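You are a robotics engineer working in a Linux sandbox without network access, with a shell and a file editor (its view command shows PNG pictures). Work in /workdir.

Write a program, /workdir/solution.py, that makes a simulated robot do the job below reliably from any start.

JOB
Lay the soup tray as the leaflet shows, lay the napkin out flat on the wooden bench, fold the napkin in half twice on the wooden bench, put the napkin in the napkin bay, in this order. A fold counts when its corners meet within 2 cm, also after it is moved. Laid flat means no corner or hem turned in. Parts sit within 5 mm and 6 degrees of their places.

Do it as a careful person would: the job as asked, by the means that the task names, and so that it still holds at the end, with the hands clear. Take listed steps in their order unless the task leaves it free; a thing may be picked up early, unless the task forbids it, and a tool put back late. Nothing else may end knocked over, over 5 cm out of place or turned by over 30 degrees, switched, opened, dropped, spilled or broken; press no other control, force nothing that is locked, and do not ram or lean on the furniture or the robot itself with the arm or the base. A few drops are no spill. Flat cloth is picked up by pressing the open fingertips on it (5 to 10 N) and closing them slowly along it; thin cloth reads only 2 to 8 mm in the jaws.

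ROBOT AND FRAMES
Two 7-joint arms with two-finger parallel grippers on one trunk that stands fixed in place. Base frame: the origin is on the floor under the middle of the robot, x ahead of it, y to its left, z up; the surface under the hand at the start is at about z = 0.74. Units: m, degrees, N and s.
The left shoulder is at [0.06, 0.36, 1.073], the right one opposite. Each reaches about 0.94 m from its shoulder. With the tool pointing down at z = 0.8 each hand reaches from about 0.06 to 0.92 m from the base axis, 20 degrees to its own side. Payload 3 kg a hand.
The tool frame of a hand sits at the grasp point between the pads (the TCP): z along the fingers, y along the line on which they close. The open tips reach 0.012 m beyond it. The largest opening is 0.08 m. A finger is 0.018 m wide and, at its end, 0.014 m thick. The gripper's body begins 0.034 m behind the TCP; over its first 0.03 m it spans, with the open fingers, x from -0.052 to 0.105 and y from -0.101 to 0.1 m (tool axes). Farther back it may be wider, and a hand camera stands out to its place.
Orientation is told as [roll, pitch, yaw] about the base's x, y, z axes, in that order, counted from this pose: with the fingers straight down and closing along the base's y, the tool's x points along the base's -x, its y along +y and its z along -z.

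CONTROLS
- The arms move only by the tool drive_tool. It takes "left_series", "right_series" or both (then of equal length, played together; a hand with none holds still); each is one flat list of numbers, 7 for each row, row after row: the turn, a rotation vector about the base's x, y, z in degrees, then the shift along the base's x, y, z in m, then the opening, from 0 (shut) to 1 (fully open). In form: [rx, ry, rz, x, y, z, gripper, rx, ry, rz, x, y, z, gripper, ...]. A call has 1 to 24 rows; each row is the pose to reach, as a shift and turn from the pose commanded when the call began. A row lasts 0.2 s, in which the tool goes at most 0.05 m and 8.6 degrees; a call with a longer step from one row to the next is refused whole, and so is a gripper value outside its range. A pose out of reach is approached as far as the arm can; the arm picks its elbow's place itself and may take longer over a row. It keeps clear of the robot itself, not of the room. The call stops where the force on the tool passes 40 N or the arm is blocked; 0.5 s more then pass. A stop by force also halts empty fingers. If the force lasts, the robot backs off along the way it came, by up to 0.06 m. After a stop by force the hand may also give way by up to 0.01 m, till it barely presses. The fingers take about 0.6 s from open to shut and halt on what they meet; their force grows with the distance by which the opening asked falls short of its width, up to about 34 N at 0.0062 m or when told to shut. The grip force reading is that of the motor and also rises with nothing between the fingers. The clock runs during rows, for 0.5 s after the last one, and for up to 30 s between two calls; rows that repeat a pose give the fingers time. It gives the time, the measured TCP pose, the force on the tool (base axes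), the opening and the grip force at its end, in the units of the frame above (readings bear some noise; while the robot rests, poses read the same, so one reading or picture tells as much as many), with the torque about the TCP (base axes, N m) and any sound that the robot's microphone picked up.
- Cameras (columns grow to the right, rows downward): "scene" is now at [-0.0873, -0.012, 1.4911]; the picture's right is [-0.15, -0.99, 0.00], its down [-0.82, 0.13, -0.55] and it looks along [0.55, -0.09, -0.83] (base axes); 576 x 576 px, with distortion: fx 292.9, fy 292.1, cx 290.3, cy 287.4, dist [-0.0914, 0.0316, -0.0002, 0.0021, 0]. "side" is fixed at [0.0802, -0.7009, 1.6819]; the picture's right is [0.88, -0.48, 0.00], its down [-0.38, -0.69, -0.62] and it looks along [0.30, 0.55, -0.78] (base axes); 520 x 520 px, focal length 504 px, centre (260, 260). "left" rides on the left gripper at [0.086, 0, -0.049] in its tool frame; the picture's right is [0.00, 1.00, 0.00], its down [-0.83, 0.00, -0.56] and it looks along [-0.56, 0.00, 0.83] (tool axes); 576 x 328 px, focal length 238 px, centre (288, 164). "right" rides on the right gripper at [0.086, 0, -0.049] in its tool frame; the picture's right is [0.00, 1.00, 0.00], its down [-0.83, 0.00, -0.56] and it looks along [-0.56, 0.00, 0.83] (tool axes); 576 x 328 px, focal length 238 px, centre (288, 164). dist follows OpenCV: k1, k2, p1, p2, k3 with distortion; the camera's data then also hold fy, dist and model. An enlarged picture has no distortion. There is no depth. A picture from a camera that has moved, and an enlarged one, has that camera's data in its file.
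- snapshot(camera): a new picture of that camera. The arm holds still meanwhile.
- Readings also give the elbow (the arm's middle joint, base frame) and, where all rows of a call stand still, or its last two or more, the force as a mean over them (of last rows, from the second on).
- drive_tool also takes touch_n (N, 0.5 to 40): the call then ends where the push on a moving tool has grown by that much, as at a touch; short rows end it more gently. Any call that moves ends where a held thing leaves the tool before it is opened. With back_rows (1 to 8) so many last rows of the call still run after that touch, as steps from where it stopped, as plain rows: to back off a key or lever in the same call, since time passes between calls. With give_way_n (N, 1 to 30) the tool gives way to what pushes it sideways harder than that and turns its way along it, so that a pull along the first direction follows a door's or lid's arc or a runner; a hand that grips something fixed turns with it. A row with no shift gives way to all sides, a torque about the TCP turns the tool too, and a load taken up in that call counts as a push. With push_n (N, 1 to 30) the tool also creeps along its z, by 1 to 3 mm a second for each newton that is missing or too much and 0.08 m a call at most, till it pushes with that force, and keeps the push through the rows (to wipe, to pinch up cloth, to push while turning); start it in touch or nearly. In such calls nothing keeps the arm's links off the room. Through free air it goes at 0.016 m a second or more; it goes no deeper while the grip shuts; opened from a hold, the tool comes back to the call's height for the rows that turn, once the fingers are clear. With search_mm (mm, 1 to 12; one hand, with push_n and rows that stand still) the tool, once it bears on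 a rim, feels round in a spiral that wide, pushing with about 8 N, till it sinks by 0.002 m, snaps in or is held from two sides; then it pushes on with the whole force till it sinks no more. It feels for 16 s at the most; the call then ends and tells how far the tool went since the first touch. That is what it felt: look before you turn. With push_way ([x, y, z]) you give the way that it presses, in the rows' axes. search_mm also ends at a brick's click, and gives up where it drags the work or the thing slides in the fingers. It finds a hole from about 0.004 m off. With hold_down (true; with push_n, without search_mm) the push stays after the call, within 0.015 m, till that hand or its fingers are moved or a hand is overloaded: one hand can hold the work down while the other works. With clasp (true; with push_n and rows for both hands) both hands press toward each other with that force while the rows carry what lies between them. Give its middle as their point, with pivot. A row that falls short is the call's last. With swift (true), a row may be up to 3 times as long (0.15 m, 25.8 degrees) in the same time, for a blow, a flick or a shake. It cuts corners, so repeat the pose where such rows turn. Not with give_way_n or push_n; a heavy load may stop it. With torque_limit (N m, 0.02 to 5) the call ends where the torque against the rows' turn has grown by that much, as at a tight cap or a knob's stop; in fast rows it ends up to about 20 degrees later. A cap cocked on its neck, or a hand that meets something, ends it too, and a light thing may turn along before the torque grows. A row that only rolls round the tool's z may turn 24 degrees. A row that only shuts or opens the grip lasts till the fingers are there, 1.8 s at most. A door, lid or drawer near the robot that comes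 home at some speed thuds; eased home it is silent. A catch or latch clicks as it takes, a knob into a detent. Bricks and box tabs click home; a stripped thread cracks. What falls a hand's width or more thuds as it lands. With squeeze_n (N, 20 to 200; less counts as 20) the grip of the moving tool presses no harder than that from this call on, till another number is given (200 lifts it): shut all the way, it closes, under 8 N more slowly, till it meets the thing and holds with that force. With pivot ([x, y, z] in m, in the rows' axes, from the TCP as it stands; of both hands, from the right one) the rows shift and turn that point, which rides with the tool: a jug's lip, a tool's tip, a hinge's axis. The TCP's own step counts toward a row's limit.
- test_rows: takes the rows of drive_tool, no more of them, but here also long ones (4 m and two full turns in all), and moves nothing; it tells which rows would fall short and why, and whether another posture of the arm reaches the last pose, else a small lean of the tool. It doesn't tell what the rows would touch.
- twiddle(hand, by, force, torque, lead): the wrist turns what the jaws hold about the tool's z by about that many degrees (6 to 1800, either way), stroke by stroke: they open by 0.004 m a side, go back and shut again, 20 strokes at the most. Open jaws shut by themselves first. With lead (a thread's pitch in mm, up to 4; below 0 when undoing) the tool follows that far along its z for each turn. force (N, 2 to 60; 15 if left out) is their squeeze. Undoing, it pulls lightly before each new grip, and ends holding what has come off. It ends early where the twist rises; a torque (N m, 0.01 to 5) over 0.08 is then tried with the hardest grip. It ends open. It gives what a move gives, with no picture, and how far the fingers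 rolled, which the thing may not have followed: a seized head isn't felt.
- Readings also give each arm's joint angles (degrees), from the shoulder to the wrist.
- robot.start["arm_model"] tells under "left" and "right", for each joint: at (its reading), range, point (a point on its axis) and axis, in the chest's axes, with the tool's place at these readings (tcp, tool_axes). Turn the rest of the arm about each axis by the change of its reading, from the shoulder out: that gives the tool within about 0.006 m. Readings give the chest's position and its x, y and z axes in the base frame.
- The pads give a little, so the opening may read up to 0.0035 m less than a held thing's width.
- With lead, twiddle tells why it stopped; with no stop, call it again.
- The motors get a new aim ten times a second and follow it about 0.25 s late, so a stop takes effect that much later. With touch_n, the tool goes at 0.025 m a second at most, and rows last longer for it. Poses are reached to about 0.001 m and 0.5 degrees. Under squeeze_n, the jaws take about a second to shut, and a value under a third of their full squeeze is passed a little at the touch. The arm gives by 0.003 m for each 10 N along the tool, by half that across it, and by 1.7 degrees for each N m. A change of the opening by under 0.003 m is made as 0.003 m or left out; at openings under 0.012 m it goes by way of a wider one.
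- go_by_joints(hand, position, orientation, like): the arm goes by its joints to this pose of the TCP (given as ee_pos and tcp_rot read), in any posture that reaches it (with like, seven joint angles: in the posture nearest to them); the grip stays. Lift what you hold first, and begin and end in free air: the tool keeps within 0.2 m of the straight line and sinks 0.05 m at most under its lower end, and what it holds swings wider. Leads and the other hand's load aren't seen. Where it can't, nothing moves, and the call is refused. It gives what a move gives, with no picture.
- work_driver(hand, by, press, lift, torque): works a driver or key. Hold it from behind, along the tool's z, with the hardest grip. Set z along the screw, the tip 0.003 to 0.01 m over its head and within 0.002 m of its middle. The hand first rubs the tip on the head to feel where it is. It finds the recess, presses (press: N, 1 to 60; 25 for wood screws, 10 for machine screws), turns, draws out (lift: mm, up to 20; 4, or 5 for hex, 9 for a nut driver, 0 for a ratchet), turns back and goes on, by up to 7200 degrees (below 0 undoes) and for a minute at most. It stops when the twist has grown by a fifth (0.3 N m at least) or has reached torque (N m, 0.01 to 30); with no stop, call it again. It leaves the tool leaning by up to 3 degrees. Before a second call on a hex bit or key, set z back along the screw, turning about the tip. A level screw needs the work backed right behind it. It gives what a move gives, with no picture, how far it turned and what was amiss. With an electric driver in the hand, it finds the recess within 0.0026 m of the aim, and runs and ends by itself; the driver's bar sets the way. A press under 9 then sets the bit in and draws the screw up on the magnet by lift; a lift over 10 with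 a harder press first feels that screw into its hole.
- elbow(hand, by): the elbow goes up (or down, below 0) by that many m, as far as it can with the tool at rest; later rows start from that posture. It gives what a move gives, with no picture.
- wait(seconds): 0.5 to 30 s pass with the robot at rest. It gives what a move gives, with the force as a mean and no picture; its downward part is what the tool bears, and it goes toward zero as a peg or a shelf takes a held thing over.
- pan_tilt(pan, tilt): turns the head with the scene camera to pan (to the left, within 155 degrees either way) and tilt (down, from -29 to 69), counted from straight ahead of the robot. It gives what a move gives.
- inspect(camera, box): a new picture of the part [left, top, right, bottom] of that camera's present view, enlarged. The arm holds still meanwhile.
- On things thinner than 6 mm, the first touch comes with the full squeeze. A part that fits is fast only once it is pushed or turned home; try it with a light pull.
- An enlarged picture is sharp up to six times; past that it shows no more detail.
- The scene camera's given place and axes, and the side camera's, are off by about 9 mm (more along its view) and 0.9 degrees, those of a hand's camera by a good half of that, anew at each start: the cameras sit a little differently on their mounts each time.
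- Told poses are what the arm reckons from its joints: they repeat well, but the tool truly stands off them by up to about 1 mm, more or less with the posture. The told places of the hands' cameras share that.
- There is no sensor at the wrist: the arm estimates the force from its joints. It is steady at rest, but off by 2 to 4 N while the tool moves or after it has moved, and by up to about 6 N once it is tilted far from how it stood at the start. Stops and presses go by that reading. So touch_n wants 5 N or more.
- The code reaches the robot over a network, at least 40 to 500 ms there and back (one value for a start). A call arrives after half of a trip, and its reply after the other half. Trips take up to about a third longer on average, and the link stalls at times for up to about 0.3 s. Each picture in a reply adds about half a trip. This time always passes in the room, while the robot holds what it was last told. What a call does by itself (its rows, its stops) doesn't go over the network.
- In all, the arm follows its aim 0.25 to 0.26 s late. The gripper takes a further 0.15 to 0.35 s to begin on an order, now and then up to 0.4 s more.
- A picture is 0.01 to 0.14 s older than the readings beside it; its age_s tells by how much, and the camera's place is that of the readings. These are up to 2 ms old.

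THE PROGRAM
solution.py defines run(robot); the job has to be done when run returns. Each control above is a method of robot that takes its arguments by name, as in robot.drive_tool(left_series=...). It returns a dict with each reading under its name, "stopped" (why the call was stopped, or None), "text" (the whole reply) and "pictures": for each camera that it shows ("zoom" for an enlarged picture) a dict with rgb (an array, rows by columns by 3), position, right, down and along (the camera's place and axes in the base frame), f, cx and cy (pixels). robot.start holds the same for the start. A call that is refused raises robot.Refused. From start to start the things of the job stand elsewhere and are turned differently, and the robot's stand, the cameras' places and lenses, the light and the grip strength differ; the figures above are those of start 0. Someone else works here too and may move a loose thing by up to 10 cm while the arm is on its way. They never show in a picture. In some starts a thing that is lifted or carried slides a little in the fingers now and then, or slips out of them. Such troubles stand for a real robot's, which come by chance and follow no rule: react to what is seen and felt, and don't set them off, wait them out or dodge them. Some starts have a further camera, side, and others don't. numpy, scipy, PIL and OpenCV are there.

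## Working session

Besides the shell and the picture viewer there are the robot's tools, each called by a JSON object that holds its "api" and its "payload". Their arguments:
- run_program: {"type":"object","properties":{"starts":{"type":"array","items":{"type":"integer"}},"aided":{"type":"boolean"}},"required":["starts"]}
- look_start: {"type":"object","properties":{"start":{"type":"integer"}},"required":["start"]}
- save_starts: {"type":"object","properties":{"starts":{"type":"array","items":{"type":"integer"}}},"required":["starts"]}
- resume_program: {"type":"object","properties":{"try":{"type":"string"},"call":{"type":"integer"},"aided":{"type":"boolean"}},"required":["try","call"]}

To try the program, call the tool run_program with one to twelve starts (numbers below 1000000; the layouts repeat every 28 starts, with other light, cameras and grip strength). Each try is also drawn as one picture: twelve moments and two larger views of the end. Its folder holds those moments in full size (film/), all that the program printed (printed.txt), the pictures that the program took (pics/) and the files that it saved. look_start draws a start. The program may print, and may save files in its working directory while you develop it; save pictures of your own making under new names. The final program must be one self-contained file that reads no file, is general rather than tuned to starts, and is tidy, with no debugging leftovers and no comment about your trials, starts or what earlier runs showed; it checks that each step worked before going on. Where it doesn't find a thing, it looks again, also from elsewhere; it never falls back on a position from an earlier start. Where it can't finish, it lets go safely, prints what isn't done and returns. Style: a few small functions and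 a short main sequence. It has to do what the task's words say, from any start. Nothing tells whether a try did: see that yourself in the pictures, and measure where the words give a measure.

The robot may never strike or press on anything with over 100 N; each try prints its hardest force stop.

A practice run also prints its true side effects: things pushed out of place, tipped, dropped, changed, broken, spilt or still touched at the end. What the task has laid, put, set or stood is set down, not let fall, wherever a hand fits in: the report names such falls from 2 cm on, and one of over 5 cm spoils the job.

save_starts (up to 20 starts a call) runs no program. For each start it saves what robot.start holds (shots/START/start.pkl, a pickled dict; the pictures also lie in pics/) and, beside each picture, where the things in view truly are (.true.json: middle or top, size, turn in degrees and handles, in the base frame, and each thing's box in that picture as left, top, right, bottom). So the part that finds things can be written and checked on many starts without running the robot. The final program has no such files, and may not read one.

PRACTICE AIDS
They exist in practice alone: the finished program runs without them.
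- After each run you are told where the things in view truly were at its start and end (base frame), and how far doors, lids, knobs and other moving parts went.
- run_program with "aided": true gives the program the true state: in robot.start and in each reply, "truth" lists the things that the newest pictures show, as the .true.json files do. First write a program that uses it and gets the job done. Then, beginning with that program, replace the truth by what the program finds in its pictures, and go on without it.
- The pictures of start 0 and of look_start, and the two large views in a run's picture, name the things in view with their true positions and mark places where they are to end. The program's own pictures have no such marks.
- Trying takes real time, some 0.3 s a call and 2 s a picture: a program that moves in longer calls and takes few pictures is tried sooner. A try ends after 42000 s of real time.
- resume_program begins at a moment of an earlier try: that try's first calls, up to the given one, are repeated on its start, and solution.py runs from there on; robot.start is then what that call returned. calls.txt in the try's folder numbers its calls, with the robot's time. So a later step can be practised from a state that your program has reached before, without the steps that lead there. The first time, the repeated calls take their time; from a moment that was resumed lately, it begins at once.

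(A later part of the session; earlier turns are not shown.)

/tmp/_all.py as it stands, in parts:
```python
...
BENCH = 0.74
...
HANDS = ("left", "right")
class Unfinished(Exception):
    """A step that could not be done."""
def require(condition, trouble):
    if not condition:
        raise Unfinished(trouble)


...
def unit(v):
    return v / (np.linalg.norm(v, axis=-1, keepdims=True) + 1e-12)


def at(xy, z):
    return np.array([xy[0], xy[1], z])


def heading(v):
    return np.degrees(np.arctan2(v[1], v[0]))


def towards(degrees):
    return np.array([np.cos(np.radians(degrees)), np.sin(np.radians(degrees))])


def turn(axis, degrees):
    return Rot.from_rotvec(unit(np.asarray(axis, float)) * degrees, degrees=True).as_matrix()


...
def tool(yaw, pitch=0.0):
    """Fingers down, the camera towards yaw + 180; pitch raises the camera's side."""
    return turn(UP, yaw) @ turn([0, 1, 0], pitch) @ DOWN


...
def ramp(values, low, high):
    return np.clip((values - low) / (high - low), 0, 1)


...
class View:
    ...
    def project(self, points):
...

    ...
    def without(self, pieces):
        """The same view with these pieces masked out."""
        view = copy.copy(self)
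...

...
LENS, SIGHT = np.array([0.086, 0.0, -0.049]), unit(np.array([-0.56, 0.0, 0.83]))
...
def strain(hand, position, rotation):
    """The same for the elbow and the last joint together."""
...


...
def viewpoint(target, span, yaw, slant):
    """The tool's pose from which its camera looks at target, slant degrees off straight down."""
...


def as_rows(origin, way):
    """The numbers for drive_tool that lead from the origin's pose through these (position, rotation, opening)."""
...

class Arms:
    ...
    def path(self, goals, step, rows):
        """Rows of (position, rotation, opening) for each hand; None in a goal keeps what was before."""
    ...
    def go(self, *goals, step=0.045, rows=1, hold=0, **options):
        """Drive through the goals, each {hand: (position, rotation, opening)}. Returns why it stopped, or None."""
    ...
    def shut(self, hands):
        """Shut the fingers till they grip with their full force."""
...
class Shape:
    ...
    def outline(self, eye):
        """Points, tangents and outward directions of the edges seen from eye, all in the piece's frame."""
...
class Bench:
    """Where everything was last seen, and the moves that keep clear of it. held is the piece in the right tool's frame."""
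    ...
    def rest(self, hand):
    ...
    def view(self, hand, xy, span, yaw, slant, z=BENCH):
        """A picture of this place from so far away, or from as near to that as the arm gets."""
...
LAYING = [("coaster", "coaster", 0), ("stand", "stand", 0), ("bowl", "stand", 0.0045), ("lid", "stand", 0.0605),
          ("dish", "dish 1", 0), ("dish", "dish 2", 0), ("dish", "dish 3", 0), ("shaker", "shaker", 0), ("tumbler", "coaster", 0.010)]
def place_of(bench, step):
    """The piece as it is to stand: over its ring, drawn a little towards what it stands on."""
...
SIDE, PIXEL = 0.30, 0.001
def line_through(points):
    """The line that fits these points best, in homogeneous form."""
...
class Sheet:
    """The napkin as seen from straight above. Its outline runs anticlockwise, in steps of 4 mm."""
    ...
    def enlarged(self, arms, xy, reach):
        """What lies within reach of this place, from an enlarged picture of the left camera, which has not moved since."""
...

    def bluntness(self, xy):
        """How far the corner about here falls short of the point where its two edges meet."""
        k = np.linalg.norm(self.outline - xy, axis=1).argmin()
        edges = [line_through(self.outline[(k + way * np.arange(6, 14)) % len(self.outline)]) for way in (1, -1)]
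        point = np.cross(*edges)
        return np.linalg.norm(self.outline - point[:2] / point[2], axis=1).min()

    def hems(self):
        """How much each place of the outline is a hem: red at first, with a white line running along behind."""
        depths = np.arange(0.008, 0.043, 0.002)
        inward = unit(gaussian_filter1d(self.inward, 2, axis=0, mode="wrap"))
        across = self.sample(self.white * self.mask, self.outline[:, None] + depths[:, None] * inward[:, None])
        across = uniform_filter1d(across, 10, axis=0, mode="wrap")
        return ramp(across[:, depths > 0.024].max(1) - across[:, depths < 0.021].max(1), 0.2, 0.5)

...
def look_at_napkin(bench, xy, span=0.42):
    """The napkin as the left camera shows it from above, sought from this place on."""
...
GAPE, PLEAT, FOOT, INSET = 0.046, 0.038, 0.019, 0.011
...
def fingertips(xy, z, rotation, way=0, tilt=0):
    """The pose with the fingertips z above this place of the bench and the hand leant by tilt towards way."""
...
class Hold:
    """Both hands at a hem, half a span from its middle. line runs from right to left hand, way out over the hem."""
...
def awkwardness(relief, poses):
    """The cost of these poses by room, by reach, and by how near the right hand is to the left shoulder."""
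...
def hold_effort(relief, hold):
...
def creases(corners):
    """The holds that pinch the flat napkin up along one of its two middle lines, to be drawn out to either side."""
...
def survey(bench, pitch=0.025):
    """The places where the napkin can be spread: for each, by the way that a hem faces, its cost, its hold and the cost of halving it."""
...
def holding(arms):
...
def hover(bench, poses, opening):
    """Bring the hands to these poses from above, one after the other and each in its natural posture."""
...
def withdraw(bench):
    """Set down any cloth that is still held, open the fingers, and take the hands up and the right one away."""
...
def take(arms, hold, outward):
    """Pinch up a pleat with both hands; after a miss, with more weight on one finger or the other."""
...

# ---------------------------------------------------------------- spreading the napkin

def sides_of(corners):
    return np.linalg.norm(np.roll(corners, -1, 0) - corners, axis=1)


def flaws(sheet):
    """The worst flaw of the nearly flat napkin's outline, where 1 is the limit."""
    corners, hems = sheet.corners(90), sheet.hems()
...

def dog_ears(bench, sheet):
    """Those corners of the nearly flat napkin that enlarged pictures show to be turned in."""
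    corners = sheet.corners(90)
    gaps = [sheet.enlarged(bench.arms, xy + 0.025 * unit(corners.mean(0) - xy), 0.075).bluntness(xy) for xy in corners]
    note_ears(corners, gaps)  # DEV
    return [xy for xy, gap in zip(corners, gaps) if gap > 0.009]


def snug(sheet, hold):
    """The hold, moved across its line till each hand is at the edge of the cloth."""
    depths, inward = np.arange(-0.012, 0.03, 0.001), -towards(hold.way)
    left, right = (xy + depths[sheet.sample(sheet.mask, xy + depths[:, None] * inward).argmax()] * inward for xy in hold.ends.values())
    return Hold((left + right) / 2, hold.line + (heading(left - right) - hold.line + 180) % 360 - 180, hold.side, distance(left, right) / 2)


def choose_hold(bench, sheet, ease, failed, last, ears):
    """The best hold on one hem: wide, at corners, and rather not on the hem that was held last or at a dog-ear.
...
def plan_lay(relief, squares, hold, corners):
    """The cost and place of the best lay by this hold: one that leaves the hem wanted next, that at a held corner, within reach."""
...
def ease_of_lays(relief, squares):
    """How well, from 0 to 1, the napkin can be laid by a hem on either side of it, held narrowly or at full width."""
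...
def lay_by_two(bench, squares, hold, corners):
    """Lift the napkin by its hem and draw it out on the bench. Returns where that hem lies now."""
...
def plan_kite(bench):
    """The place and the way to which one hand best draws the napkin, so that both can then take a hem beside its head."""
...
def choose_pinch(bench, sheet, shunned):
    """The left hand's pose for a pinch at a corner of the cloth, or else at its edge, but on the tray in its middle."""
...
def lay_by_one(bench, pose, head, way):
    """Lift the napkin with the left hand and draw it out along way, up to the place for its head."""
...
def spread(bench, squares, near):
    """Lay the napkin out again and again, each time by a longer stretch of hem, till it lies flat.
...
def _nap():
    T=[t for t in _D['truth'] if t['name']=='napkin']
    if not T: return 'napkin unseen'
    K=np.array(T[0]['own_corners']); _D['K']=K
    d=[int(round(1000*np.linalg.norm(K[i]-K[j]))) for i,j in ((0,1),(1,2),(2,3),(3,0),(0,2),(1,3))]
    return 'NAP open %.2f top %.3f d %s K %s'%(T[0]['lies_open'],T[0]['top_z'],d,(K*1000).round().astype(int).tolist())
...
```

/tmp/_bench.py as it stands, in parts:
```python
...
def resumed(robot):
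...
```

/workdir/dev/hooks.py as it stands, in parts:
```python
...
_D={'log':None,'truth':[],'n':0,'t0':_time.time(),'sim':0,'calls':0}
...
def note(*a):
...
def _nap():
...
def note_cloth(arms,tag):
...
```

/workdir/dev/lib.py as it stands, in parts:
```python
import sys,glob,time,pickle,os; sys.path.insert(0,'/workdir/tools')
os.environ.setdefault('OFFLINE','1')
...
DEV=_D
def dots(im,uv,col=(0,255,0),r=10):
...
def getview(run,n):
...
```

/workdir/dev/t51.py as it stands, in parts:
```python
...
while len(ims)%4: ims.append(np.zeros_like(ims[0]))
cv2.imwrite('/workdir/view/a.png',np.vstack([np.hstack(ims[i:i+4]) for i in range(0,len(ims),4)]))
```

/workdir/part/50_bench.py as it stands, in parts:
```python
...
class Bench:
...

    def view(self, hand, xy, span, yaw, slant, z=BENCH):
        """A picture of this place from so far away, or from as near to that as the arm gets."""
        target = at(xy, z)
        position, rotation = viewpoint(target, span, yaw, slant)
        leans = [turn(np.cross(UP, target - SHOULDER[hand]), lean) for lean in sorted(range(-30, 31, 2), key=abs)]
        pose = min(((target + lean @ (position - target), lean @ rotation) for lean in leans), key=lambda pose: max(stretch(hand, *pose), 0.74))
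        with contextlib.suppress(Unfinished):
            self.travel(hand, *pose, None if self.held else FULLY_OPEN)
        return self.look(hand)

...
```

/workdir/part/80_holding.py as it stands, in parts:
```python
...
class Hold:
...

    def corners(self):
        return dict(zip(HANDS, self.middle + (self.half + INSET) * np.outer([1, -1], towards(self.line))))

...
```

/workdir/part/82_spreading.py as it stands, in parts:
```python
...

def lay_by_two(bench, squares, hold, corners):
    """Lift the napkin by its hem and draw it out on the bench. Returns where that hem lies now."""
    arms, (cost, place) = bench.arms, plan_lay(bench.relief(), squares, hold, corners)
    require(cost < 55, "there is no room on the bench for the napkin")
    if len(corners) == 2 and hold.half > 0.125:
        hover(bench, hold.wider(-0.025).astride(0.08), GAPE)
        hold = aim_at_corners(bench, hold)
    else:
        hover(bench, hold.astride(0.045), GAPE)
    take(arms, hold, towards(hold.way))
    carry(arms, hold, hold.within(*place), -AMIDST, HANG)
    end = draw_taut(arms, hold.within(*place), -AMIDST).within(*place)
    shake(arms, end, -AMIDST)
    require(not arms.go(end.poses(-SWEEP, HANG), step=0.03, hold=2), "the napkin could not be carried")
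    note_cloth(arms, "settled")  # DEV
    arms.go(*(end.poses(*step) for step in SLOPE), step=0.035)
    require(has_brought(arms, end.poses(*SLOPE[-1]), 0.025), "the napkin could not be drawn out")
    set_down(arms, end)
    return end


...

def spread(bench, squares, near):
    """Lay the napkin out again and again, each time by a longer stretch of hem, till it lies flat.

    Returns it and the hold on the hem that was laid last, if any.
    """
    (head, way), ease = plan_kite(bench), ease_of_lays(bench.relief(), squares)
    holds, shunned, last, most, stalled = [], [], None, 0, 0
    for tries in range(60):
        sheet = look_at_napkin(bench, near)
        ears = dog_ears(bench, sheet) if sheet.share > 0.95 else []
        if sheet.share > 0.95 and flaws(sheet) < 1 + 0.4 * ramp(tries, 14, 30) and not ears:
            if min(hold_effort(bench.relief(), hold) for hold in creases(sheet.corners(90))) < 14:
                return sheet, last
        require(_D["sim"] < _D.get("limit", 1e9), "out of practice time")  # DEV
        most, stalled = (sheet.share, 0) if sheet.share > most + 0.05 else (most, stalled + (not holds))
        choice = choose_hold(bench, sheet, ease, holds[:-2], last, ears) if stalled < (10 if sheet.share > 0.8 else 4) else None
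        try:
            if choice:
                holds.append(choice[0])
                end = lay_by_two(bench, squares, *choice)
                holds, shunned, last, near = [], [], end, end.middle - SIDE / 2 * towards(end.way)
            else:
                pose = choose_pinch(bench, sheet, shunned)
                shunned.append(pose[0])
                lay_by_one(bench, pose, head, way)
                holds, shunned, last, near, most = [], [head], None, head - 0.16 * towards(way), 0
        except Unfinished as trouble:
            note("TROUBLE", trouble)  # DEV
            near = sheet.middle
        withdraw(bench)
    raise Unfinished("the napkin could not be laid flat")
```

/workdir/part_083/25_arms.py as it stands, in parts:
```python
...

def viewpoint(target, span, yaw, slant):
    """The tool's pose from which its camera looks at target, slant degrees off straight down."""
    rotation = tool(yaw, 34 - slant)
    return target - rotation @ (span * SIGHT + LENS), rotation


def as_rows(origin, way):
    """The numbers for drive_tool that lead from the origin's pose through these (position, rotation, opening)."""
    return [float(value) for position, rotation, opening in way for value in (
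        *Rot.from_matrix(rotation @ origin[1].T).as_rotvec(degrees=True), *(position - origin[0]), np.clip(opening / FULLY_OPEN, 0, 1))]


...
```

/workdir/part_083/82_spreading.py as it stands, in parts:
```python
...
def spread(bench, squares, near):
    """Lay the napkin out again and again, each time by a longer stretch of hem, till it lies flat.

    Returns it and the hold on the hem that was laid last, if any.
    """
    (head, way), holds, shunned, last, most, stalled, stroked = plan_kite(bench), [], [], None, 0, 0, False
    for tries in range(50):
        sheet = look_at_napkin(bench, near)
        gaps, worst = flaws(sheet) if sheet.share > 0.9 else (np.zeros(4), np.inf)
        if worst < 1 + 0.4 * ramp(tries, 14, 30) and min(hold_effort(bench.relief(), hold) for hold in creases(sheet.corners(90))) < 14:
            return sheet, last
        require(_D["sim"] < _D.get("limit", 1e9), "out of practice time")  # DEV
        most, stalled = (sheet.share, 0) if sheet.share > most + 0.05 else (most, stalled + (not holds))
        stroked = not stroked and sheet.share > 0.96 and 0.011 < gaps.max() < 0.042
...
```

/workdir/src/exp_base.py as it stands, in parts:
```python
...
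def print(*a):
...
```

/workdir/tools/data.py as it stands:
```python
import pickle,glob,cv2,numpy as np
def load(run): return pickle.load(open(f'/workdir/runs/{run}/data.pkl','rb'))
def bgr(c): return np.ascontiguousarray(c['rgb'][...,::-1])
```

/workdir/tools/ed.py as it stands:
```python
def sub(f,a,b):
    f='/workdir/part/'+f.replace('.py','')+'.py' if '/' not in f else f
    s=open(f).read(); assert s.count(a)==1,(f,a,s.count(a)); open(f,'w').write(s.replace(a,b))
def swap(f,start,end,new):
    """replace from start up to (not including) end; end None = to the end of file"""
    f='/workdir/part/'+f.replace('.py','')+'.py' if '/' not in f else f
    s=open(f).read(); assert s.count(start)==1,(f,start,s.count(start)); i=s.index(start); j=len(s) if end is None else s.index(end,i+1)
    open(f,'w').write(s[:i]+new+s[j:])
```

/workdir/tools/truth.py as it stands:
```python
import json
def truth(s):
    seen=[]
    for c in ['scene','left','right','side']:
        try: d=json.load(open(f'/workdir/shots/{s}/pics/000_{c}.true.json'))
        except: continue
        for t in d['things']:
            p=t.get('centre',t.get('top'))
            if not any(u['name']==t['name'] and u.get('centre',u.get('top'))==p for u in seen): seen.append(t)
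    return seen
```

```bash
cd /workdir; rm -rf part_097; cp -r part part_097; cat > /tmp/ed1.py <<'E'
import sys; sys.path.insert(0,'/workdir/tools')
from ed import sub,swap
swap('82_spreading','def dog_ears(','def snug(','''def dog_ears(bench, sheet, limit):
    """The corners of the nearly flat napkin that stand up or are turned in, each seen from a little outside: (tip, way out)."""
    corners, ears = sheet.corners(90), []
    for xy in corners:
        out = unit(xy - corners.mean(0))
        target = xy - 0.02 * out
        yaw, slant = min((heading(-out), 18), (heading(out), -18), key=lambda option: strain("left", *viewpoint(at(target, BENCH), 0.24, *option)))
        close = Sheet(bench.view("left", target, 0.24, yaw, slant).without(bench.pieces), xy, sheet.z)
        tip, gap = close.enlarged(bench.arms, target, 0.07).bluntness(xy)
        note_ear(close.view, xy, tip, gap, out)  # DEV
        ears += [(tip, out)] * int(gap > limit)
    return ears


def unbend(bench, tip, out):
    """Take a corner that stands up between the fingers and turn a leaf of the napkin over by it, which bends it the other way."""
    def leaf(hand, yaw, lean):
        return [{hand: fingertips(tip - (CREASE + run) * out, z + 0.00016 * abs(lean), tool(heading(out) + yaw, lean))} for run, z in LEAF]

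    def cost(option):
        return max(awkwardness(relief, poses) for poses in leaf(*option)) + abs(option[2]) / 8

    arms, relief = bench.arms, bench.relief()
    hand, *_ = option = min(itertools.product(HANDS, (90, 270), (0, -10, 10, -20, 20)), key=cost)
    note("unbend", tip, option, cost(option))  # DEV
    if cost(option) < 14:
        above, down, *way = leaf(*option)
        if hand == "right":
            bench.rest("left")
        hover(bench, above, 0.028)
        require(not arms.go(down, step=0.01, hold=1), "the hand cannot get to the napkin")
        arms.go({hand: (None, None, 0.008)}, rows=5)
        arms.shut([hand])
        note_cloth(arms, "ear shut")  # DEV
        if holding(arms):
            arms.go(*way, step=0.015, hold=2)
            arms.go(*way[::-1], step=0.015, hold=1)
        arms.go({hand: (None, None, 0.03)}, rows=3, hold=1)
        withdraw(bench)
        note_cloth(arms, "unbent")  # DEV


''')
sub('82_spreading','''spreading the napkin

''','''spreading the napkin

# A corner bends about CREASE from its tip. The way of the fingers that unbend it: how far in from there, and how high.
CREASE = 0.0134
LEAF = [(0, 0.045), (0, 0.0025), (0.008, 0.029), (0.05, 0.06), (0.1, 0.04), (0.11, 0.016)]


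''')
swap('70_napkin','    def bluntness(','    def hems(','''    def bluntness(self, xy):
        """The point where the two edges of the corner about here meet, and how far that corner falls short of it."""
        k = np.linalg.norm(self.outline - xy, axis=1).argmin()
        edges = [line_through(self.outline[(k + way * np.arange(6, 14)) % len(self.outline)]) for way in (1, -1)]
        point = np.cross(*edges)[:2] / np.cross(*edges)[2]
        return point, np.linalg.norm(self.outline - point, axis=1).min()

''')
E
python /tmp/ed1.py; cat >> dev/hooks.py <<'E'
def note_ear(view,xy,tip,gap,out):
    _nap(); K=_D.get('K'); e=view.eye-at(xy,BENCH); s=''
    if K is not None:
        j=np.linalg.norm(K[:,:2]-xy,axis=1).argmin()
        s='K%d z%.0f in%.0f across%.0f short%.0f'%(j,1000*(K[j,2]-BENCH),1000*(tip-K[j,:2])@out,1000*np.cross(out,tip-K[j,:2]),303-500*sum(np.linalg.norm(K[j]-K[(j+i)%4]) for i in (1,3)))
    note('EAR v%d gap %.1f out%.0f'%(_D['n'],1000*gap,np.degrees(np.arctan2(e[:2]@out,e[2]))),s,'vs quad',((tip-xy)*1000).round(0))
E
cat > dev/plan5.py <<'E'
exec(open('/workdir/dev/lib.py').read())
import re,collections
os.environ['OFFLINE']='0'
class A: pass
costs=[];views=[]
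for d in sorted(glob.glob('/workdir/runs/095_start*')+glob.glob('/workdir/runs/092_start*')):
    b=Bench(None); B=pickle.load(open(d+'/bench.pkl','rb')); b.tray,b.leaflet,b.front,b.left=(B[k] for k in ('tray','leaflet','front','left'))
    for step in LAYING: b.pieces.append(place_of(b,step))
    relief=b.relief(); row=[]
    Ks=[np.array(eval(re.search(r' K (\[.*\])',l)[1]))/1000 for l in open(d+'/log.txt') if l.startswith(' sheet') and ' K ' in l and float(l.split()[3])>.97][:3]
    for K in Ks:
        for xy in K[:,:2]:
            out=unit(xy-K[:,:2].mean(0)); tip=xy
            def leaf(hand,yaw,lean): return [{hand: fingertips(tip-(CREASE+run)*out,z+0.00016*abs(lean),tool(heading(out)+yaw,lean))} for run,z in LEAF]
            def cost(o): return max(awkwardness(relief,p) for p in leaf(*o))+abs(o[2])/8
            o=min(itertools.product(HANDS,(90,270),(0,-10,10,-20,20)),key=cost); c=cost(o); costs.append(c)
            st=min(strain('left',*viewpoint(at(xy-.02*out,BENCH),.24,*o)) for o in ((heading(-out),18),(heading(out),-18))); views.append(st)
            row.append('%s%.0f'%(o[0][0],c)+('(%.2f,%.2f)'%tuple(xy) if c>14 else '')+('!%.1f'%st if st>.8 else ''))
        row.append('|')
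    print(d[-11:],' '.join(row))
print(np.mean(np.array(costs)<14),np.mean(np.array(views)<.8))
E
python dev/plan5.py 2>&1 | cut -c1-220
```

```text
092_start24 l0 l0 l0!1.0 l1 | l9!0.9 l0 l0!1.1 l1 | l0 l0 l0!1.4 r0 |
092_start25 l0 l0!1.7 l0 l0 | l0!1.7 l0 l0 l0 |
092_start26 l3 l0 l0 l0 | l0 l0 l0 l2 |
092_start27 l24(0.57,0.04)!0.8 l0 l0 l1 | l0 l0 l0 l0 | l0 l0 l0 l0 |
092_start32 l0 l3!1.5 l0 l0 | l0 l0 l3 l0 | l0 l0 l8 l0 |
092_start34 l0 l0!0.9 l1 l0 | l0 l0!1.1 l1 l0 | l0 l0!0.9 l2 l0 |
092_start38 l2 l0!1.3 l0 l0 | l0 l0 l0 l0!0.9 |
092_start39 
092_start41 
092_start45 l0 l1 l0 l0 |
092_start46 
092_start49 l4!1.1 l0 l0 l0 | l0 l0 l0 l0!1.7 | l0 l0 l1 l0!1.3 |
095_start24 r0 l0!1.7 l0 l0 | l0 l4 l0!1.0 l0 | r0 l0!1.6 l0 l0 |
095_start25 l0 l0 l0!1.2 l2 | l0 l0 l24(0.70,0.14)!1.7 l0 | l0 l0 l0!1.6 l0 |
095_start26 l0 l0 l0 l5!1.1 |
095_start27 l0 l0 l0 l0 | l0 l0 l24(0.56,0.03) l1 | l0 l0 l0 l1 |
095_start32 l0 l0 l0 l7 | l0 l0 l0 l9 |
095_start38 l0 l0 l0 l0 |
095_start39 l0 l3 l0 l0 | l0 l2 l0 l0 | l0 l2 l0 l0 |
095_start41 l0 l0!1.6 l0 l0 |
095_start46 l0 l2 l1 l0 | l2 l0 l0 l0 | l4 l1 l0 l0 |
095_start49 l0!1.2 l0 l0 l1 | l0!1.3 l0 l0 l2 | l0!1.5 l0 l0 l1 |
095_start50 l0!1.6 l0 l0 l0 | l0!1.6 l0 l0 l0 | l0!1.5 l0 l0 l0 |
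095_start51 l0 l0 l0!1.5 l0 | l13 l0 l0 l0!1.5 | l0!1.4 l0 l0 l0 |
0.9852941176470589 0.8382352941176471
```

```bash
cd /workdir; grep -n "viewpoint\|\.view(" part/*.py | cut -c1-170; cat > /tmp/ed2.py <<'E'
import sys; sys.path.insert(0,'/workdir/tools')
from ed import sub,swap
swap('25_arms','def viewpoint(','def as_rows(','''def viewpoint(target, span, yaw, slant, spin=0):
    """The tool's pose from which its camera looks at target, slant degrees off straight down and turned about its sight by spin."""
    rotation = turn(at(towards(yaw + 90), 0), -slant) @ tool(yaw + spin, 34)
    return target - rotation @ (span * SIGHT + LENS), rotation


''')
sub('50_bench','def view(self, hand, xy, span, yaw, slant, z=BENCH):','def view(self, hand, xy, span, yaw, slant, z=BENCH, spin=0):')
sub('50_bench','viewpoint(target, span, yaw, slant)','viewpoint(target, span, yaw, slant, spin)')
swap('82_spreading','        target = xy - 0.02 * out','        tip, gap =','''        target, yaw = at(xy - 0.02 * out, BENCH), heading(-out)
        spin = min(range(0, 360, 20), key=lambda a: max(strain("left", *viewpoint(target, 0.24, yaw, 18, a)), 0.6) - 0.1 * towards(yaw + a + 30)[0])
        close = Sheet(bench.view("left", target, 0.24, yaw, 18, spin=spin).without(bench.pieces), xy, sheet.z)
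''')
sub('82_spreading','close.enlarged(bench.arms, target, 0.07)','close.enlarged(bench.arms, target[:2], 0.07)')
sub('/workdir/dev/plan5.py',"st=min(strain('left',*viewpoint(at(xy-.02*out,BENCH),.24,*o)) for o in ((heading(-out),18),(heading(out),-18)))","st=min(strain('left',*viewpoint(at(xy-.02*out,BENCH),.24,heading(-out),18,a)) for a in range(0,360,20))")
E
python /tmp/ed2.py; python dev/plan5.py 2>&1 | grep '!\|^0' | cut -c1-220
```

```text
part/25_arms.py:66:def viewpoint(target, span, yaw, slant):
part/50_bench.py:119:        position, rotation = viewpoint(target, span, yaw, slant)
part/50_bench.py:135:            overview = self.view(hand, xy, 0.48, 0, 0)
part/50_bench.py:141:                views = [overview] + [self.view(hand, tray, span, yaw + side * a, slant) for span, a, slant in ((0.34, 60, 15), (0.26, -90, 20))]
part/50_bench.py:155:            view = self.view("left", corner + middle, 0.45, 0, 0)
part/50_bench.py:171:        self.leaflet = search_leaflet([self.view("right", (0.72, y), 0.5, yaw, 42) for y, yaw in ((-0.02, 0), (-0.2, 0))])
part/50_bench.py:192:            views = [self.view("right", xy, span, yaw + a, slant) for a, slant in ((90, 25), (0, 0), (-70, 25))]
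part/50_bench.py:227:        views = [self.view("right", piece.middle, 0.24, yaw + a, 25, piece.middle[2]).without(self.beside(piece)) for a in (80, 0, -80)]
part/60_laying.py:93:    poses = [viewpoint(piece.middle, span, yaw, slant) for slant in (25, 15, 35, 5, 45)]
part/60_laying.py:209:        bench.check_pieces(bench.view("right", nearest().middle, 0.33, 20, 5), [p for p in bench.pieces if not bench.is_on_tray(p.middle)])
part/60_laying.py:215:    view = bench.view("right", bench.tray, 0.36, heading(at(bench.tray, 0) - SHOULDER["right"]), 10)
part/70_napkin.py:115:            view = bench.view("left", place[:2] + 0.1 * span * towards(yaw), span, yaw, slant)
part/82_spreading.py:31:        yaw, slant = min((heading(-out), 18), (heading(out), -18), key=lambda option: strain("left", *viewpoint(at(target, BENCH), 0.24, *option))
part/82_spreading.py:32:        close = Sheet(bench.view("left", target, 0.24, yaw, slant).without(bench.pieces), xy, sheet.z)
part/85_folding.py:150:    bench.follow_tray("left", bench.view("left", bench.tray, 0.34, heading(at(bench.tray, 0) - SHOULDER["left"]), 10))
092_start24 l0 l0 l0 l1 | l9 l0 l0 l1 | l0 l0 l0 r0 |
092_start25 l0 l0 l0 l0 | l0 l0 l0 l0 |
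092_start26 l3 l0 l0 l0 | l0 l0 l0 l2 |
092_start27 l24(0.57,0.04) l0 l0 l1 | l0 l0 l0 l0 | l0 l0 l0 l0 |
092_start32 l0 l3 l0 l0 | l0 l0 l3 l0 | l0 l0 l8 l0 |
092_start34 l0 l0 l1 l0 | l0 l0 l1 l0 | l0 l0 l2 l0 |
092_start38 l2 l0 l0 l0 | l0 l0 l0 l0 |
092_start39 
092_start41 
092_start45 l0 l1 l0 l0 |
092_start46 
092_start49 l4 l0 l0 l0 | l0 l0 l0 l0 | l0 l0 l1 l0 |
095_start24 r0 l0 l0 l0 | l0 l4 l0 l0 | r0 l0 l0 l0 |
095_start25 l0 l0 l0 l2 | l0 l0 l24(0.70,0.14) l0 | l0 l0 l0 l0 |
095_start26 l0 l0 l0 l5 |
095_start27 l0 l0 l0 l0 | l0 l0 l24(0.56,0.03) l1 | l0 l0 l0 l1 |
095_start32 l0 l0 l0 l7 | l0 l0 l0 l9 |
095_start38 l0 l0 l0 l0 |
095_start39 l0 l3 l0 l0 | l0 l2 l0 l0 | l0 l2 l0 l0 |
095_start41 l0 l0 l0 l0 |
095_start46 l0 l2 l1 l0 | l2 l0 l0 l0 | l4 l1 l0 l0 |
095_start49 l0 l0 l0 l1 | l0 l0 l0 l2 | l0 l0 l0 l1 |
095_start50 l0 l0 l0 l0 | l0 l0 l0 l0 | l0 l0 l0 l0 |
095_start51 l0 l0 l0 l0 | l13 l0 l0 l0 | l0 l0 l0 l0 |
0.9852941176470589 1.0
```

```bash
cd /workdir; cat > /tmp/ed3.py <<'E'
import sys; sys.path.insert(0,'/workdir/tools')
from ed import sub,swap
swap('82_spreading','def dog_ears(','def snug(','''def look_at_corner(bench, xy, out):
    """The tip that the corner here should have and how far it falls short of that, as seen from a little outside."""
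    def cost(option):
        span, spin = option
        return awkwardness(relief, {"left": viewpoint(target, span, yaw, 18, spin)}) + 20 * span - 0.2 * towards(yaw + spin + 30)[0]

    relief, target, yaw = bench.relief(), at(xy - 0.02 * out, BENCH), heading(-out)
    span, spin = min(itertools.product((0.24, 0.3, 0.36, 0.44), range(0, 360, 20)), key=cost)
    sheet = Sheet(bench.view("left", target, span, yaw, 18, spin=spin).without(bench.pieces), xy, BENCH + 0.001)
    tip, gap = sheet.enlarged(bench.arms, target[:2], 0.07).bluntness(xy)
    note_ear(sheet.view, xy, tip, gap, out)  # DEV
    return tip, gap


def unbend(bench, tip, out):
    """Take a corner that stands up between the fingers and turn a leaf of the napkin over by it, which bends it the other way."""
    def leaf(hand, yaw, lean):
        return [{hand: fingertips(tip - (CREASE + run) * out, z + 0.00016 * abs(lean), tool(heading(out) + yaw, lean))} for run, z in LEAF]

    def cost(option):
        return max(awkwardness(relief, poses) for poses in leaf(*option)) + abs(option[2]) / 8 + 3 * (option[0] == "right")

    arms, relief = bench.arms, bench.relief()
    option = min(itertools.product(HANDS, (90, 270), (0, -10, 10, -20, 20)), key=cost)
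    note("unbend", tip, option, cost(option))  # DEV
    require(cost(option) < 14, "the napkin's corner is out of reach")
    hand, (above, down, *way) = option[0], leaf(*option)
    if hand == "right":
        bench.rest("left")
    hover(bench, above, 0.028)
    require(not arms.go(down, step=0.01, hold=1), "the hand cannot get to the napkin")
    arms.go({hand: (None, None, 0.008)}, rows=5)
    arms.shut([hand])
    note_cloth(arms, "ear shut")  # DEV
    require(holding(arms), "the napkin's corner is turned under")
    arms.go(*way, step=0.015, hold=2)
    arms.go(*way[::-1], step=0.015, hold=1)
    arms.go({hand: (None, None, 0.03)}, rows=3, hold=1)


def smooth_corners(bench, sheet, limit):
    """Unbend the corners of a nearly flat napkin that fall short by more than limit. Returns it and the dog-ears that are left."""
    corners, ears, is_touched = sheet.corners(90) if sheet.share > 0.95 else [], [], False
    for xy in corners:
        out = unit(xy - corners.mean(0))
        tip, gap = look_at_corner(bench, xy, out)
        for _ in range(2):
            if limit < gap < 0.017:
                is_touched = True
                try:
                    unbend(bench, tip, out)
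                except Unfinished as trouble:
                    note("TROUBLE", trouble)  # DEV
                    break
                finally:
                    withdraw(bench)
                tip, gap = look_at_corner(bench, xy, out)
        ears += [xy] * int(gap > limit)
    return look_at_napkin(bench, sheet.middle) if is_touched else sheet, ears


''')
sub('80_holding','''    def corners(self):''','''    def reversed(self):
        """The hold that has the shut fingers in the same places and faces the other way."""
        return Hold(self.middle - 2 * (PLEAT + FOOT) * towards(self.way), self.line, -self.side, self.half)

    def corners(self):''')
swap('82_spreading','def lay_by_two(','    require(cost < 55','''def lay_by_two(bench, squares, hold, corners, over):
    """Lift the napkin by its hem and draw it out on the bench, with over on its other face. Returns where that hem lies now."""
    arms, (cost, place) = bench.arms, plan_lay(bench.relief(), squares, hold.reversed() if over else hold, corners)
''')
sub('82_spreading','''    take(arms, hold, towards(hold.way))
''','''    take(arms, hold, towards(hold.way))
    hold = hold.reversed() if over else hold
''')
swap('82_spreading','def spread(',None,'''def spread(bench, squares, near):
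    """Lay the napkin out again and again, each time by a longer stretch of hem, till it lies flat.

    A corner that keeps turning under is brought to the top by turning the napkin over.
    Returns the napkin and the hold on the hem that was laid last, if any.
    """
    (head, way), ease = plan_kite(bench), ease_of_lays(bench.relief(), squares)
    holds, shunned, last, most, stalled, eared = [], [], None, 0, 0, 0
    for tries in range(60):
        lenience = 0.4 * ramp(tries, 14, 30)
        sheet, ears = smooth_corners(bench, look_at_napkin(bench, near), 0.005 + lenience / 100)
        if sheet.share > 0.95 and flaws(sheet) < 1 + lenience and not ears:
            if min(hold_effort(bench.relief(), hold) for hold in creases(sheet.corners(90))) < 14:
                return sheet, last
        require(_D["sim"] < _D.get("limit", 1e9), "out of practice time")  # DEV
        most, stalled = (sheet.share, 0) if sheet.share > most + 0.05 else (most, stalled + (not holds))
        over = bool(ears and eared) and len(holds) < 3
        eases = {(-side if over else side, wide): value for (side, wide), value in ease.items()}
        choice = choose_hold(bench, sheet, eases, holds[:-2], last, ears) if stalled < (10 if sheet.share > 0.8 else 4) else None
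        try:
            if choice:
                holds.append(choice[0])
                note("OVER", over, eared)  # DEV
                end = lay_by_two(bench, squares, *choice, over)
                holds, shunned, last, near = [], [], end, end.middle - SIDE / 2 * towards(end.way)
                eared, most = (False, 0) if over else (eared or bool(ears), most)
            else:
                pose = choose_pinch(bench, sheet, shunned)
                shunned.append(pose[0])
                lay_by_one(bench, pose, head, way)
                holds, shunned, last, near, most, eared = [], [head], None, head - 0.16 * towards(way), 0, False
        except Unfinished as trouble:
            note("TROUBLE", trouble)  # DEV
            near = sheet.middle
        withdraw(bench)
    raise Unfinished("the napkin could not be laid flat")
''')
sub('82_spreading','[], [], None, 0, 0, 0','[], [], None, 0, 0, False')
E
python /tmp/ed3.py; cat > dev/exp/e99.py <<'E'
def run(robot):
    bench=resumed(robot); arms=bench.arms; squares=survey(bench); ease=ease_of_lays(bench.relief(),squares)
    def show(tag):
        note_cloth(arms,tag); print(tag,'t=%d'%_D['sim'],_nap())
    sheet=look_at_napkin(bench,(0.56,0.29)); corners=sheet.corners(90)
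    for xy in corners: look_at_corner(bench,xy,unit(xy-corners.mean(0)))
    ch=choose_hold(bench,sheet,{(-s,w):v for (s,w),v in ease.items()},[],None,[corners[2]])
    end=lay_by_two(bench,squares,*ch,True); withdraw(bench); show('over')
    try: spread(bench,squares,end.middle-SIDE/2*towards(end.way))
    except Unfinished as t: print(t)
    show('end')
_D['limit']=1000
E
bash dev/res.sh 095_start27 dev/exp/e99.py
```

```text
2249 lines
names ok
```

{"api": "resume_program", "payload": {"try": "095_start27", "call": 223, "aided": true}}

```text
start 27: the program ran to its end; ended at 940 s after 275 calls; force stops 1, the hardest at 40 N; side effects: none; picture: runs/099_start27/film.png
truly, at the start (base frame, m): soup tray middle [0.412, -0.153, 0.751], turned -89.0 degrees; straw bowl stand middle [0.328, -0.429, 0.762], turned -90.0 degrees; clay soup bowl middle [0.332, -0.557, 0.781], turned -90.0 degrees; soup bowl lid middle [0.443, -0.513, 0.771], turned -90.0 degrees; sauce dish middle [0.663, -0.478, 0.757], turned 93.0 degrees; sauce dish middle [0.552, -0.634, 0.762], turned -176.0 degrees; sauce dish middle [0.44, -0.633, 0.762], turned -14.0 degrees; cork coaster middle [0.434, -0.409, 0.757], turned -90.0 degrees; red clay tumbler middle [0.537, -0.405, 0.786], turned 1.0 degrees; salt shaker middle [0.599, -0.535, 0.779], turned -14.0 degrees; napkin middle [0.837, 0.349, 0.757], its own corners [[0.818, 0.308, 0.741], [0.762, 0.353, 0.741], [0.766, 0.47, 0.764], [0.936, 0.292, 0.741]], 32% lying open; wooden bench top [0.63, -0.15, 0.74], turned -90.0 degrees; napkin bay top [0.364, -0.091, 0.746], turned -89.0 degrees; tray leaflet middle [0.776, -0.127, 0.873], turned -74.0 degrees; table ware board middle [0.44, -0.495, 0.745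], turned -90.0 degrees
truly, at the end (base frame, m): soup tray middle [0.412, -0.153, 0.751], turned -89.0 degrees; straw bowl stand middle [0.328, -0.429, 0.762], turned -90.0 degrees; clay soup bowl middle [0.332, -0.557, 0.781], turned -90.0 degrees; soup bowl lid middle [0.443, -0.513, 0.771], turned -90.0 degrees; sauce dish middle [0.663, -0.478, 0.757], turned 93.0 degrees; sauce dish middle [0.552, -0.634, 0.762], turned -176.0 degrees; sauce dish middle [0.44, -0.633, 0.762], turned -14.0 degrees; cork coaster middle [0.434, -0.409, 0.757], turned -90.0 degrees; red clay tumbler middle [0.537, -0.405, 0.786], turned 1.0 degrees; salt shaker middle [0.599, -0.535, 0.779], turned -14.0 degrees; napkin middle [0.55, 0.242, 0.741], its own corners [[0.543, 0.453, 0.741], [0.763, 0.255, 0.741], [0.562, 0.027, 0.744], [0.357, 0.236, 0.754]], 98% lying open; wooden bench top [0.63, -0.15, 0.74], turned -90.0 degrees; napkin bay top [0.364, -0.091, 0.746], turned -89.0 degrees; table ware board middle [0.44, -0.495, 0.745], turned -90.0 degrees
over t=529 NAP open 0.77 top 0.769 d [160, 298, 201, 296, 367, 326] K [[733, 326, 741], [596, 408, 744], [392, 191, 742], [562, 84, 741]]
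end t=939 NAP open 0.98 top 0.754 d [296, 304, 293, 286, 426, 407] K [[543, 453, 741], [763, 255, 741], [562, 27, 744], [357, 236, 754]]
```

```bash
cd /workdir; grep -v '^  go\|^  view\|^repose' runs/099_start27/log.txt | sed -E 's/NAP open/o/; s/ d \[[^]]*\]//' | cut -c1-190 | grep -v 'pinched\|unshaken\|shaken\|settled\|^  hang\|taut\|OFF\|^ends\|corners'; grep -n '40 N\|passed' runs/099_start27/log.txt | cut -c1-300
```

```text
 sheet v1 share 1.032 whole 1 [0.5627 0.2897] o 1.00 top 0.754 K [[584, 506, 741], [776, 271, 741], [540, 77, 743], [360, 310, 754]]
EAR v3 gap 2.4 out13 K1 z1 in-1 across-3 short-1 vs quad [-1 -2]
EAR v5 gap 2.8 out13 K0 z1 in-3 across1 short2 vs quad [2 -1]
EAR v7 gap 8.6 out14 K3 z14 in7 across2 short7 vs quad [4 -1]
EAR v9 gap 4.3 out14 K2 z3 in2 across-1 short3 vs quad [-1 2]
choice 0.4401 (([0.6582 0.1733] 39.54 -1 0.1391) (180 0) 0) 4
WEAK (right) (35.5)
  opened (0.077 0.0773) o 0.77 top 0.768 K [[735, 325, 741], [599, 407, 744], [394, 190, 742], [564, 82, 741]]
  over (0.0777 0.078) o 0.77 top 0.769 K [[733, 326, 741], [596, 408, 744], [392, 191, 742], [562, 84, 741]]
kite ([0.59 0.4011] 70) 0
 sheet v12 share 0.790 whole 1 [0.545 0.2665] o 0.77 top 0.769 K [[733, 326, 741], [596, 408, 744], [392, 191, 742], [562, 84, 741]]
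choice 0.4418 (([0.6443 0.2009] 55.7 -1 0.1399) (180 0) 0) 4
OVER False False
  opened (0.0768 0.077) o 0.99 top 0.751 K [[808, 249, 740], [608, 480, 741], [376, 277, 741], [582, 80, 740]]
 sheet v15 share 1.014 whole 1 [0.5888 0.2727] o 0.99 top 0.749 K [[805, 251, 741], [608, 480, 741], [376, 277, 741], [581, 79, 741]]
EAR v17 gap 3.4 out14 K0 z1 in-2 across2 short11 vs quad [0 3]
EAR v19 gap 1.6 out13 K1 z1 in-2 across3 short-2 vs quad [4 -3]
EAR v21 gap 1.9 out14 K2 z1 in-1 across-1 short6 vs quad [4 1]
EAR v23 gap 9.1 out13 K3 z1 in16 across-4 short19 vs quad [1 5]
unbend [0.5763 0.0631] (left 90 0) 0
  ear shut (0.0018 0.0782) o 0.99 top 0.755 K [[804, 250, 741], [607, 475, 741], [377, 271, 742], [580, 76, 740]]
EAR v25 gap 12.7 out13 K3 z1 in19 across-4 short21 vs quad [0 0]
unbend [0.5758 0.0587] (left 90 0) 0
  ear shut (0.0018 0.0782) o 0.99 top 0.753 K [[804, 246, 741], [607, 471, 741], [376, 269, 742], [581, 79, 740]]
EAR v27 gap 13.8 out13 K3 z1 in20 across-4 short19 vs quad [-0 -7]
 sheet v28 share 1.021 whole 1 [0.5877 0.2632] o 1.00 top 0.752 K [[804, 246, 741], [607, 471, 741], [376, 269, 742], [581, 71, 741]]
flat? 1.021 [0.3008 0.3045 0.3071 0.3011] [0.0035 0.0044 0.0058 0.0187] 0.9704 0.01882 0.002648
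choice 0.443 (([0.4885 0.3685] 41.45 1 0.1405) (0 180) 0.0007312) 3
OVER False False
  opened (0.0766 0.0768) o 1.00 top 0.751 K [[776, 256, 741], [552, 460, 740], [342, 234, 740], [570, 55, 741]]
 sheet v31 share 1.023 whole 1 [0.5564 0.2485] o 1.00 top 0.752 K [[774, 256, 741], [552, 457, 741], [342, 233, 741], [569, 55, 741]]
EAR v33 gap 8.8 out0 K3 z1 in17 across-6 short15 vs quad [-7 8]
unbend [0.5642 0.0377] (left 90 0) 24.3
TROUBLE the napkin's corner is out of reach
EAR v35 gap 2.0 out14 K0 z1 in-3 across3 short10 vs quad [-3 3]
EAR v37 gap 3.2 out13 K1 z1 in-0 across4 short-0 vs quad [3 2]
EAR v39 gap 1.1 out15 K2 z1 in-1 across1 short5 vs quad [2 3]
 sheet v40 share 1.024 whole 1 [0.556 0.2494] o 1.00 top 0.752 K [[774, 256, 741], [552, 457, 741], [342, 233, 741], [569, 55, 741]]
flat? 1.024 [0.3039 0.3026 0.303 0.304] [0.0159 0.0056 0.0027 0.0032] 0.9816 0.007779 0.002353
choice 0.2441 (([0.4452 0.3445] 47.51 1 0.1409) (0 180) 0) 4
OVER True True
  opened (0.0773 0.0777) o 0.76 top 0.756 K [[651, 436, 741], [743, 305, 742], [518, 118, 741], [440, 242, 756]]
 sheet v43 share 0.753 whole 1 [0.6117 0.2479] o 0.76 top 0.759 K [[652, 434, 741], [743, 304, 742], [518, 117, 743], [440, 242, 756]]
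choice 0.4373 (([0.5363 0.3358] 40.66 1 0.1377) (0 180) 0) 3
OVER False False
  opened (0.0775 0.0775) o 0.98 top 0.750 K [[547, 455, 740], [765, 256, 741], [565, 28, 744], [349, 241, 740]]
 sheet v46 share 1.003 whole 1 [0.5536 0.2377] o 0.98 top 0.754 K [[543, 453, 741], [763, 255, 741], [562, 27, 744], [357, 236, 754]]
EAR v48 gap 0.9 out-0 K2 z4 in-3 across1 short5 vs quad [1 7]
EAR v50 gap 1.7 out14 K1 z1 in-3 across-3 short3 vs quad [-3 -3]
EAR v52 gap 4.5 out13 K0 z1 in-1 across4 short12 vs quad [6 3]
EAR v54 gap 0.3 out15 K3 z14 in-3 across24 short13 vs quad [20 -15]
flat? 1.003 [0.3077 0.3006 0.2932 0.301] [0.0059 0.0056 0.0044 0.0084] 0.9825 0.04153 0.003441
  end (0.0782 0.0784) o 0.98 top 0.754 K [[543, 453, 741], [763, 255, 741], [562, 27, 744], [357, 236, 754]]
```

```bash
cd /workdir; grep -n '^  go' runs/099_start27/log.txt | grep -v 'go t=[0-9.]* r=[0-9]*  \|touch' | cut -c1-330; cat > dev/t53.py <<'E'
"""corner zooms with outline: RUN_start:view ..."""
exec(open('/workdir/dev/lib.py').read())
ims=[]
for a in sys.argv[1:]:
    r,v=a.split(':'); view=getview(r,int(v)); c=view.eye+view.axes[2]*(BENCH-view.eye[2])/view.axes[2,2]
    ray=view.axes.T@np.array([(view.rgb.shape[1]/2-view.picture['cx'])/view.picture['f'],(view.rgb.shape[0]/2-view.picture['cy'])/view.picture['f'],1]); c=view.eye+ray*(BENCH-view.eye[2])/ray[2]
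    s=Sheet(view,c,BENCH+.001); im=view.rgb.astype(np.uint8)[...,::-1].copy()
    dots(im,view.project(np.c_[s.outline,np.full(len(s.outline),s.z)]),r=24)
    T=[x for x in DEV['truth'] if x['name']=='napkin']
    if T: dots(im,view.project(np.array(T[0]['own_corners'])),(255,255,0),50)
    h,w=im.shape[:2]; im=im[:,max((w-h)//2-20,0):(w+h)//2+20]; im=cv2.resize(im,(370,330)); cv2.putText(im,a.split('start')[-1],(4,16),0,.5,(255,255,255),2); ims.append(im)
while len(ims)%4: ims.append(np.zeros_like(ims[0]))
cv2.imwrite('/workdir/view/a.png',np.vstack([np.hstack(ims[i:i+4]) for i in range(0,len(ims),4)]))
E
python dev/t53.py $(for v in 7 9 23 25 33 52 54 48; do echo 099_start27:$v; done)
```

```text
(no output)
```

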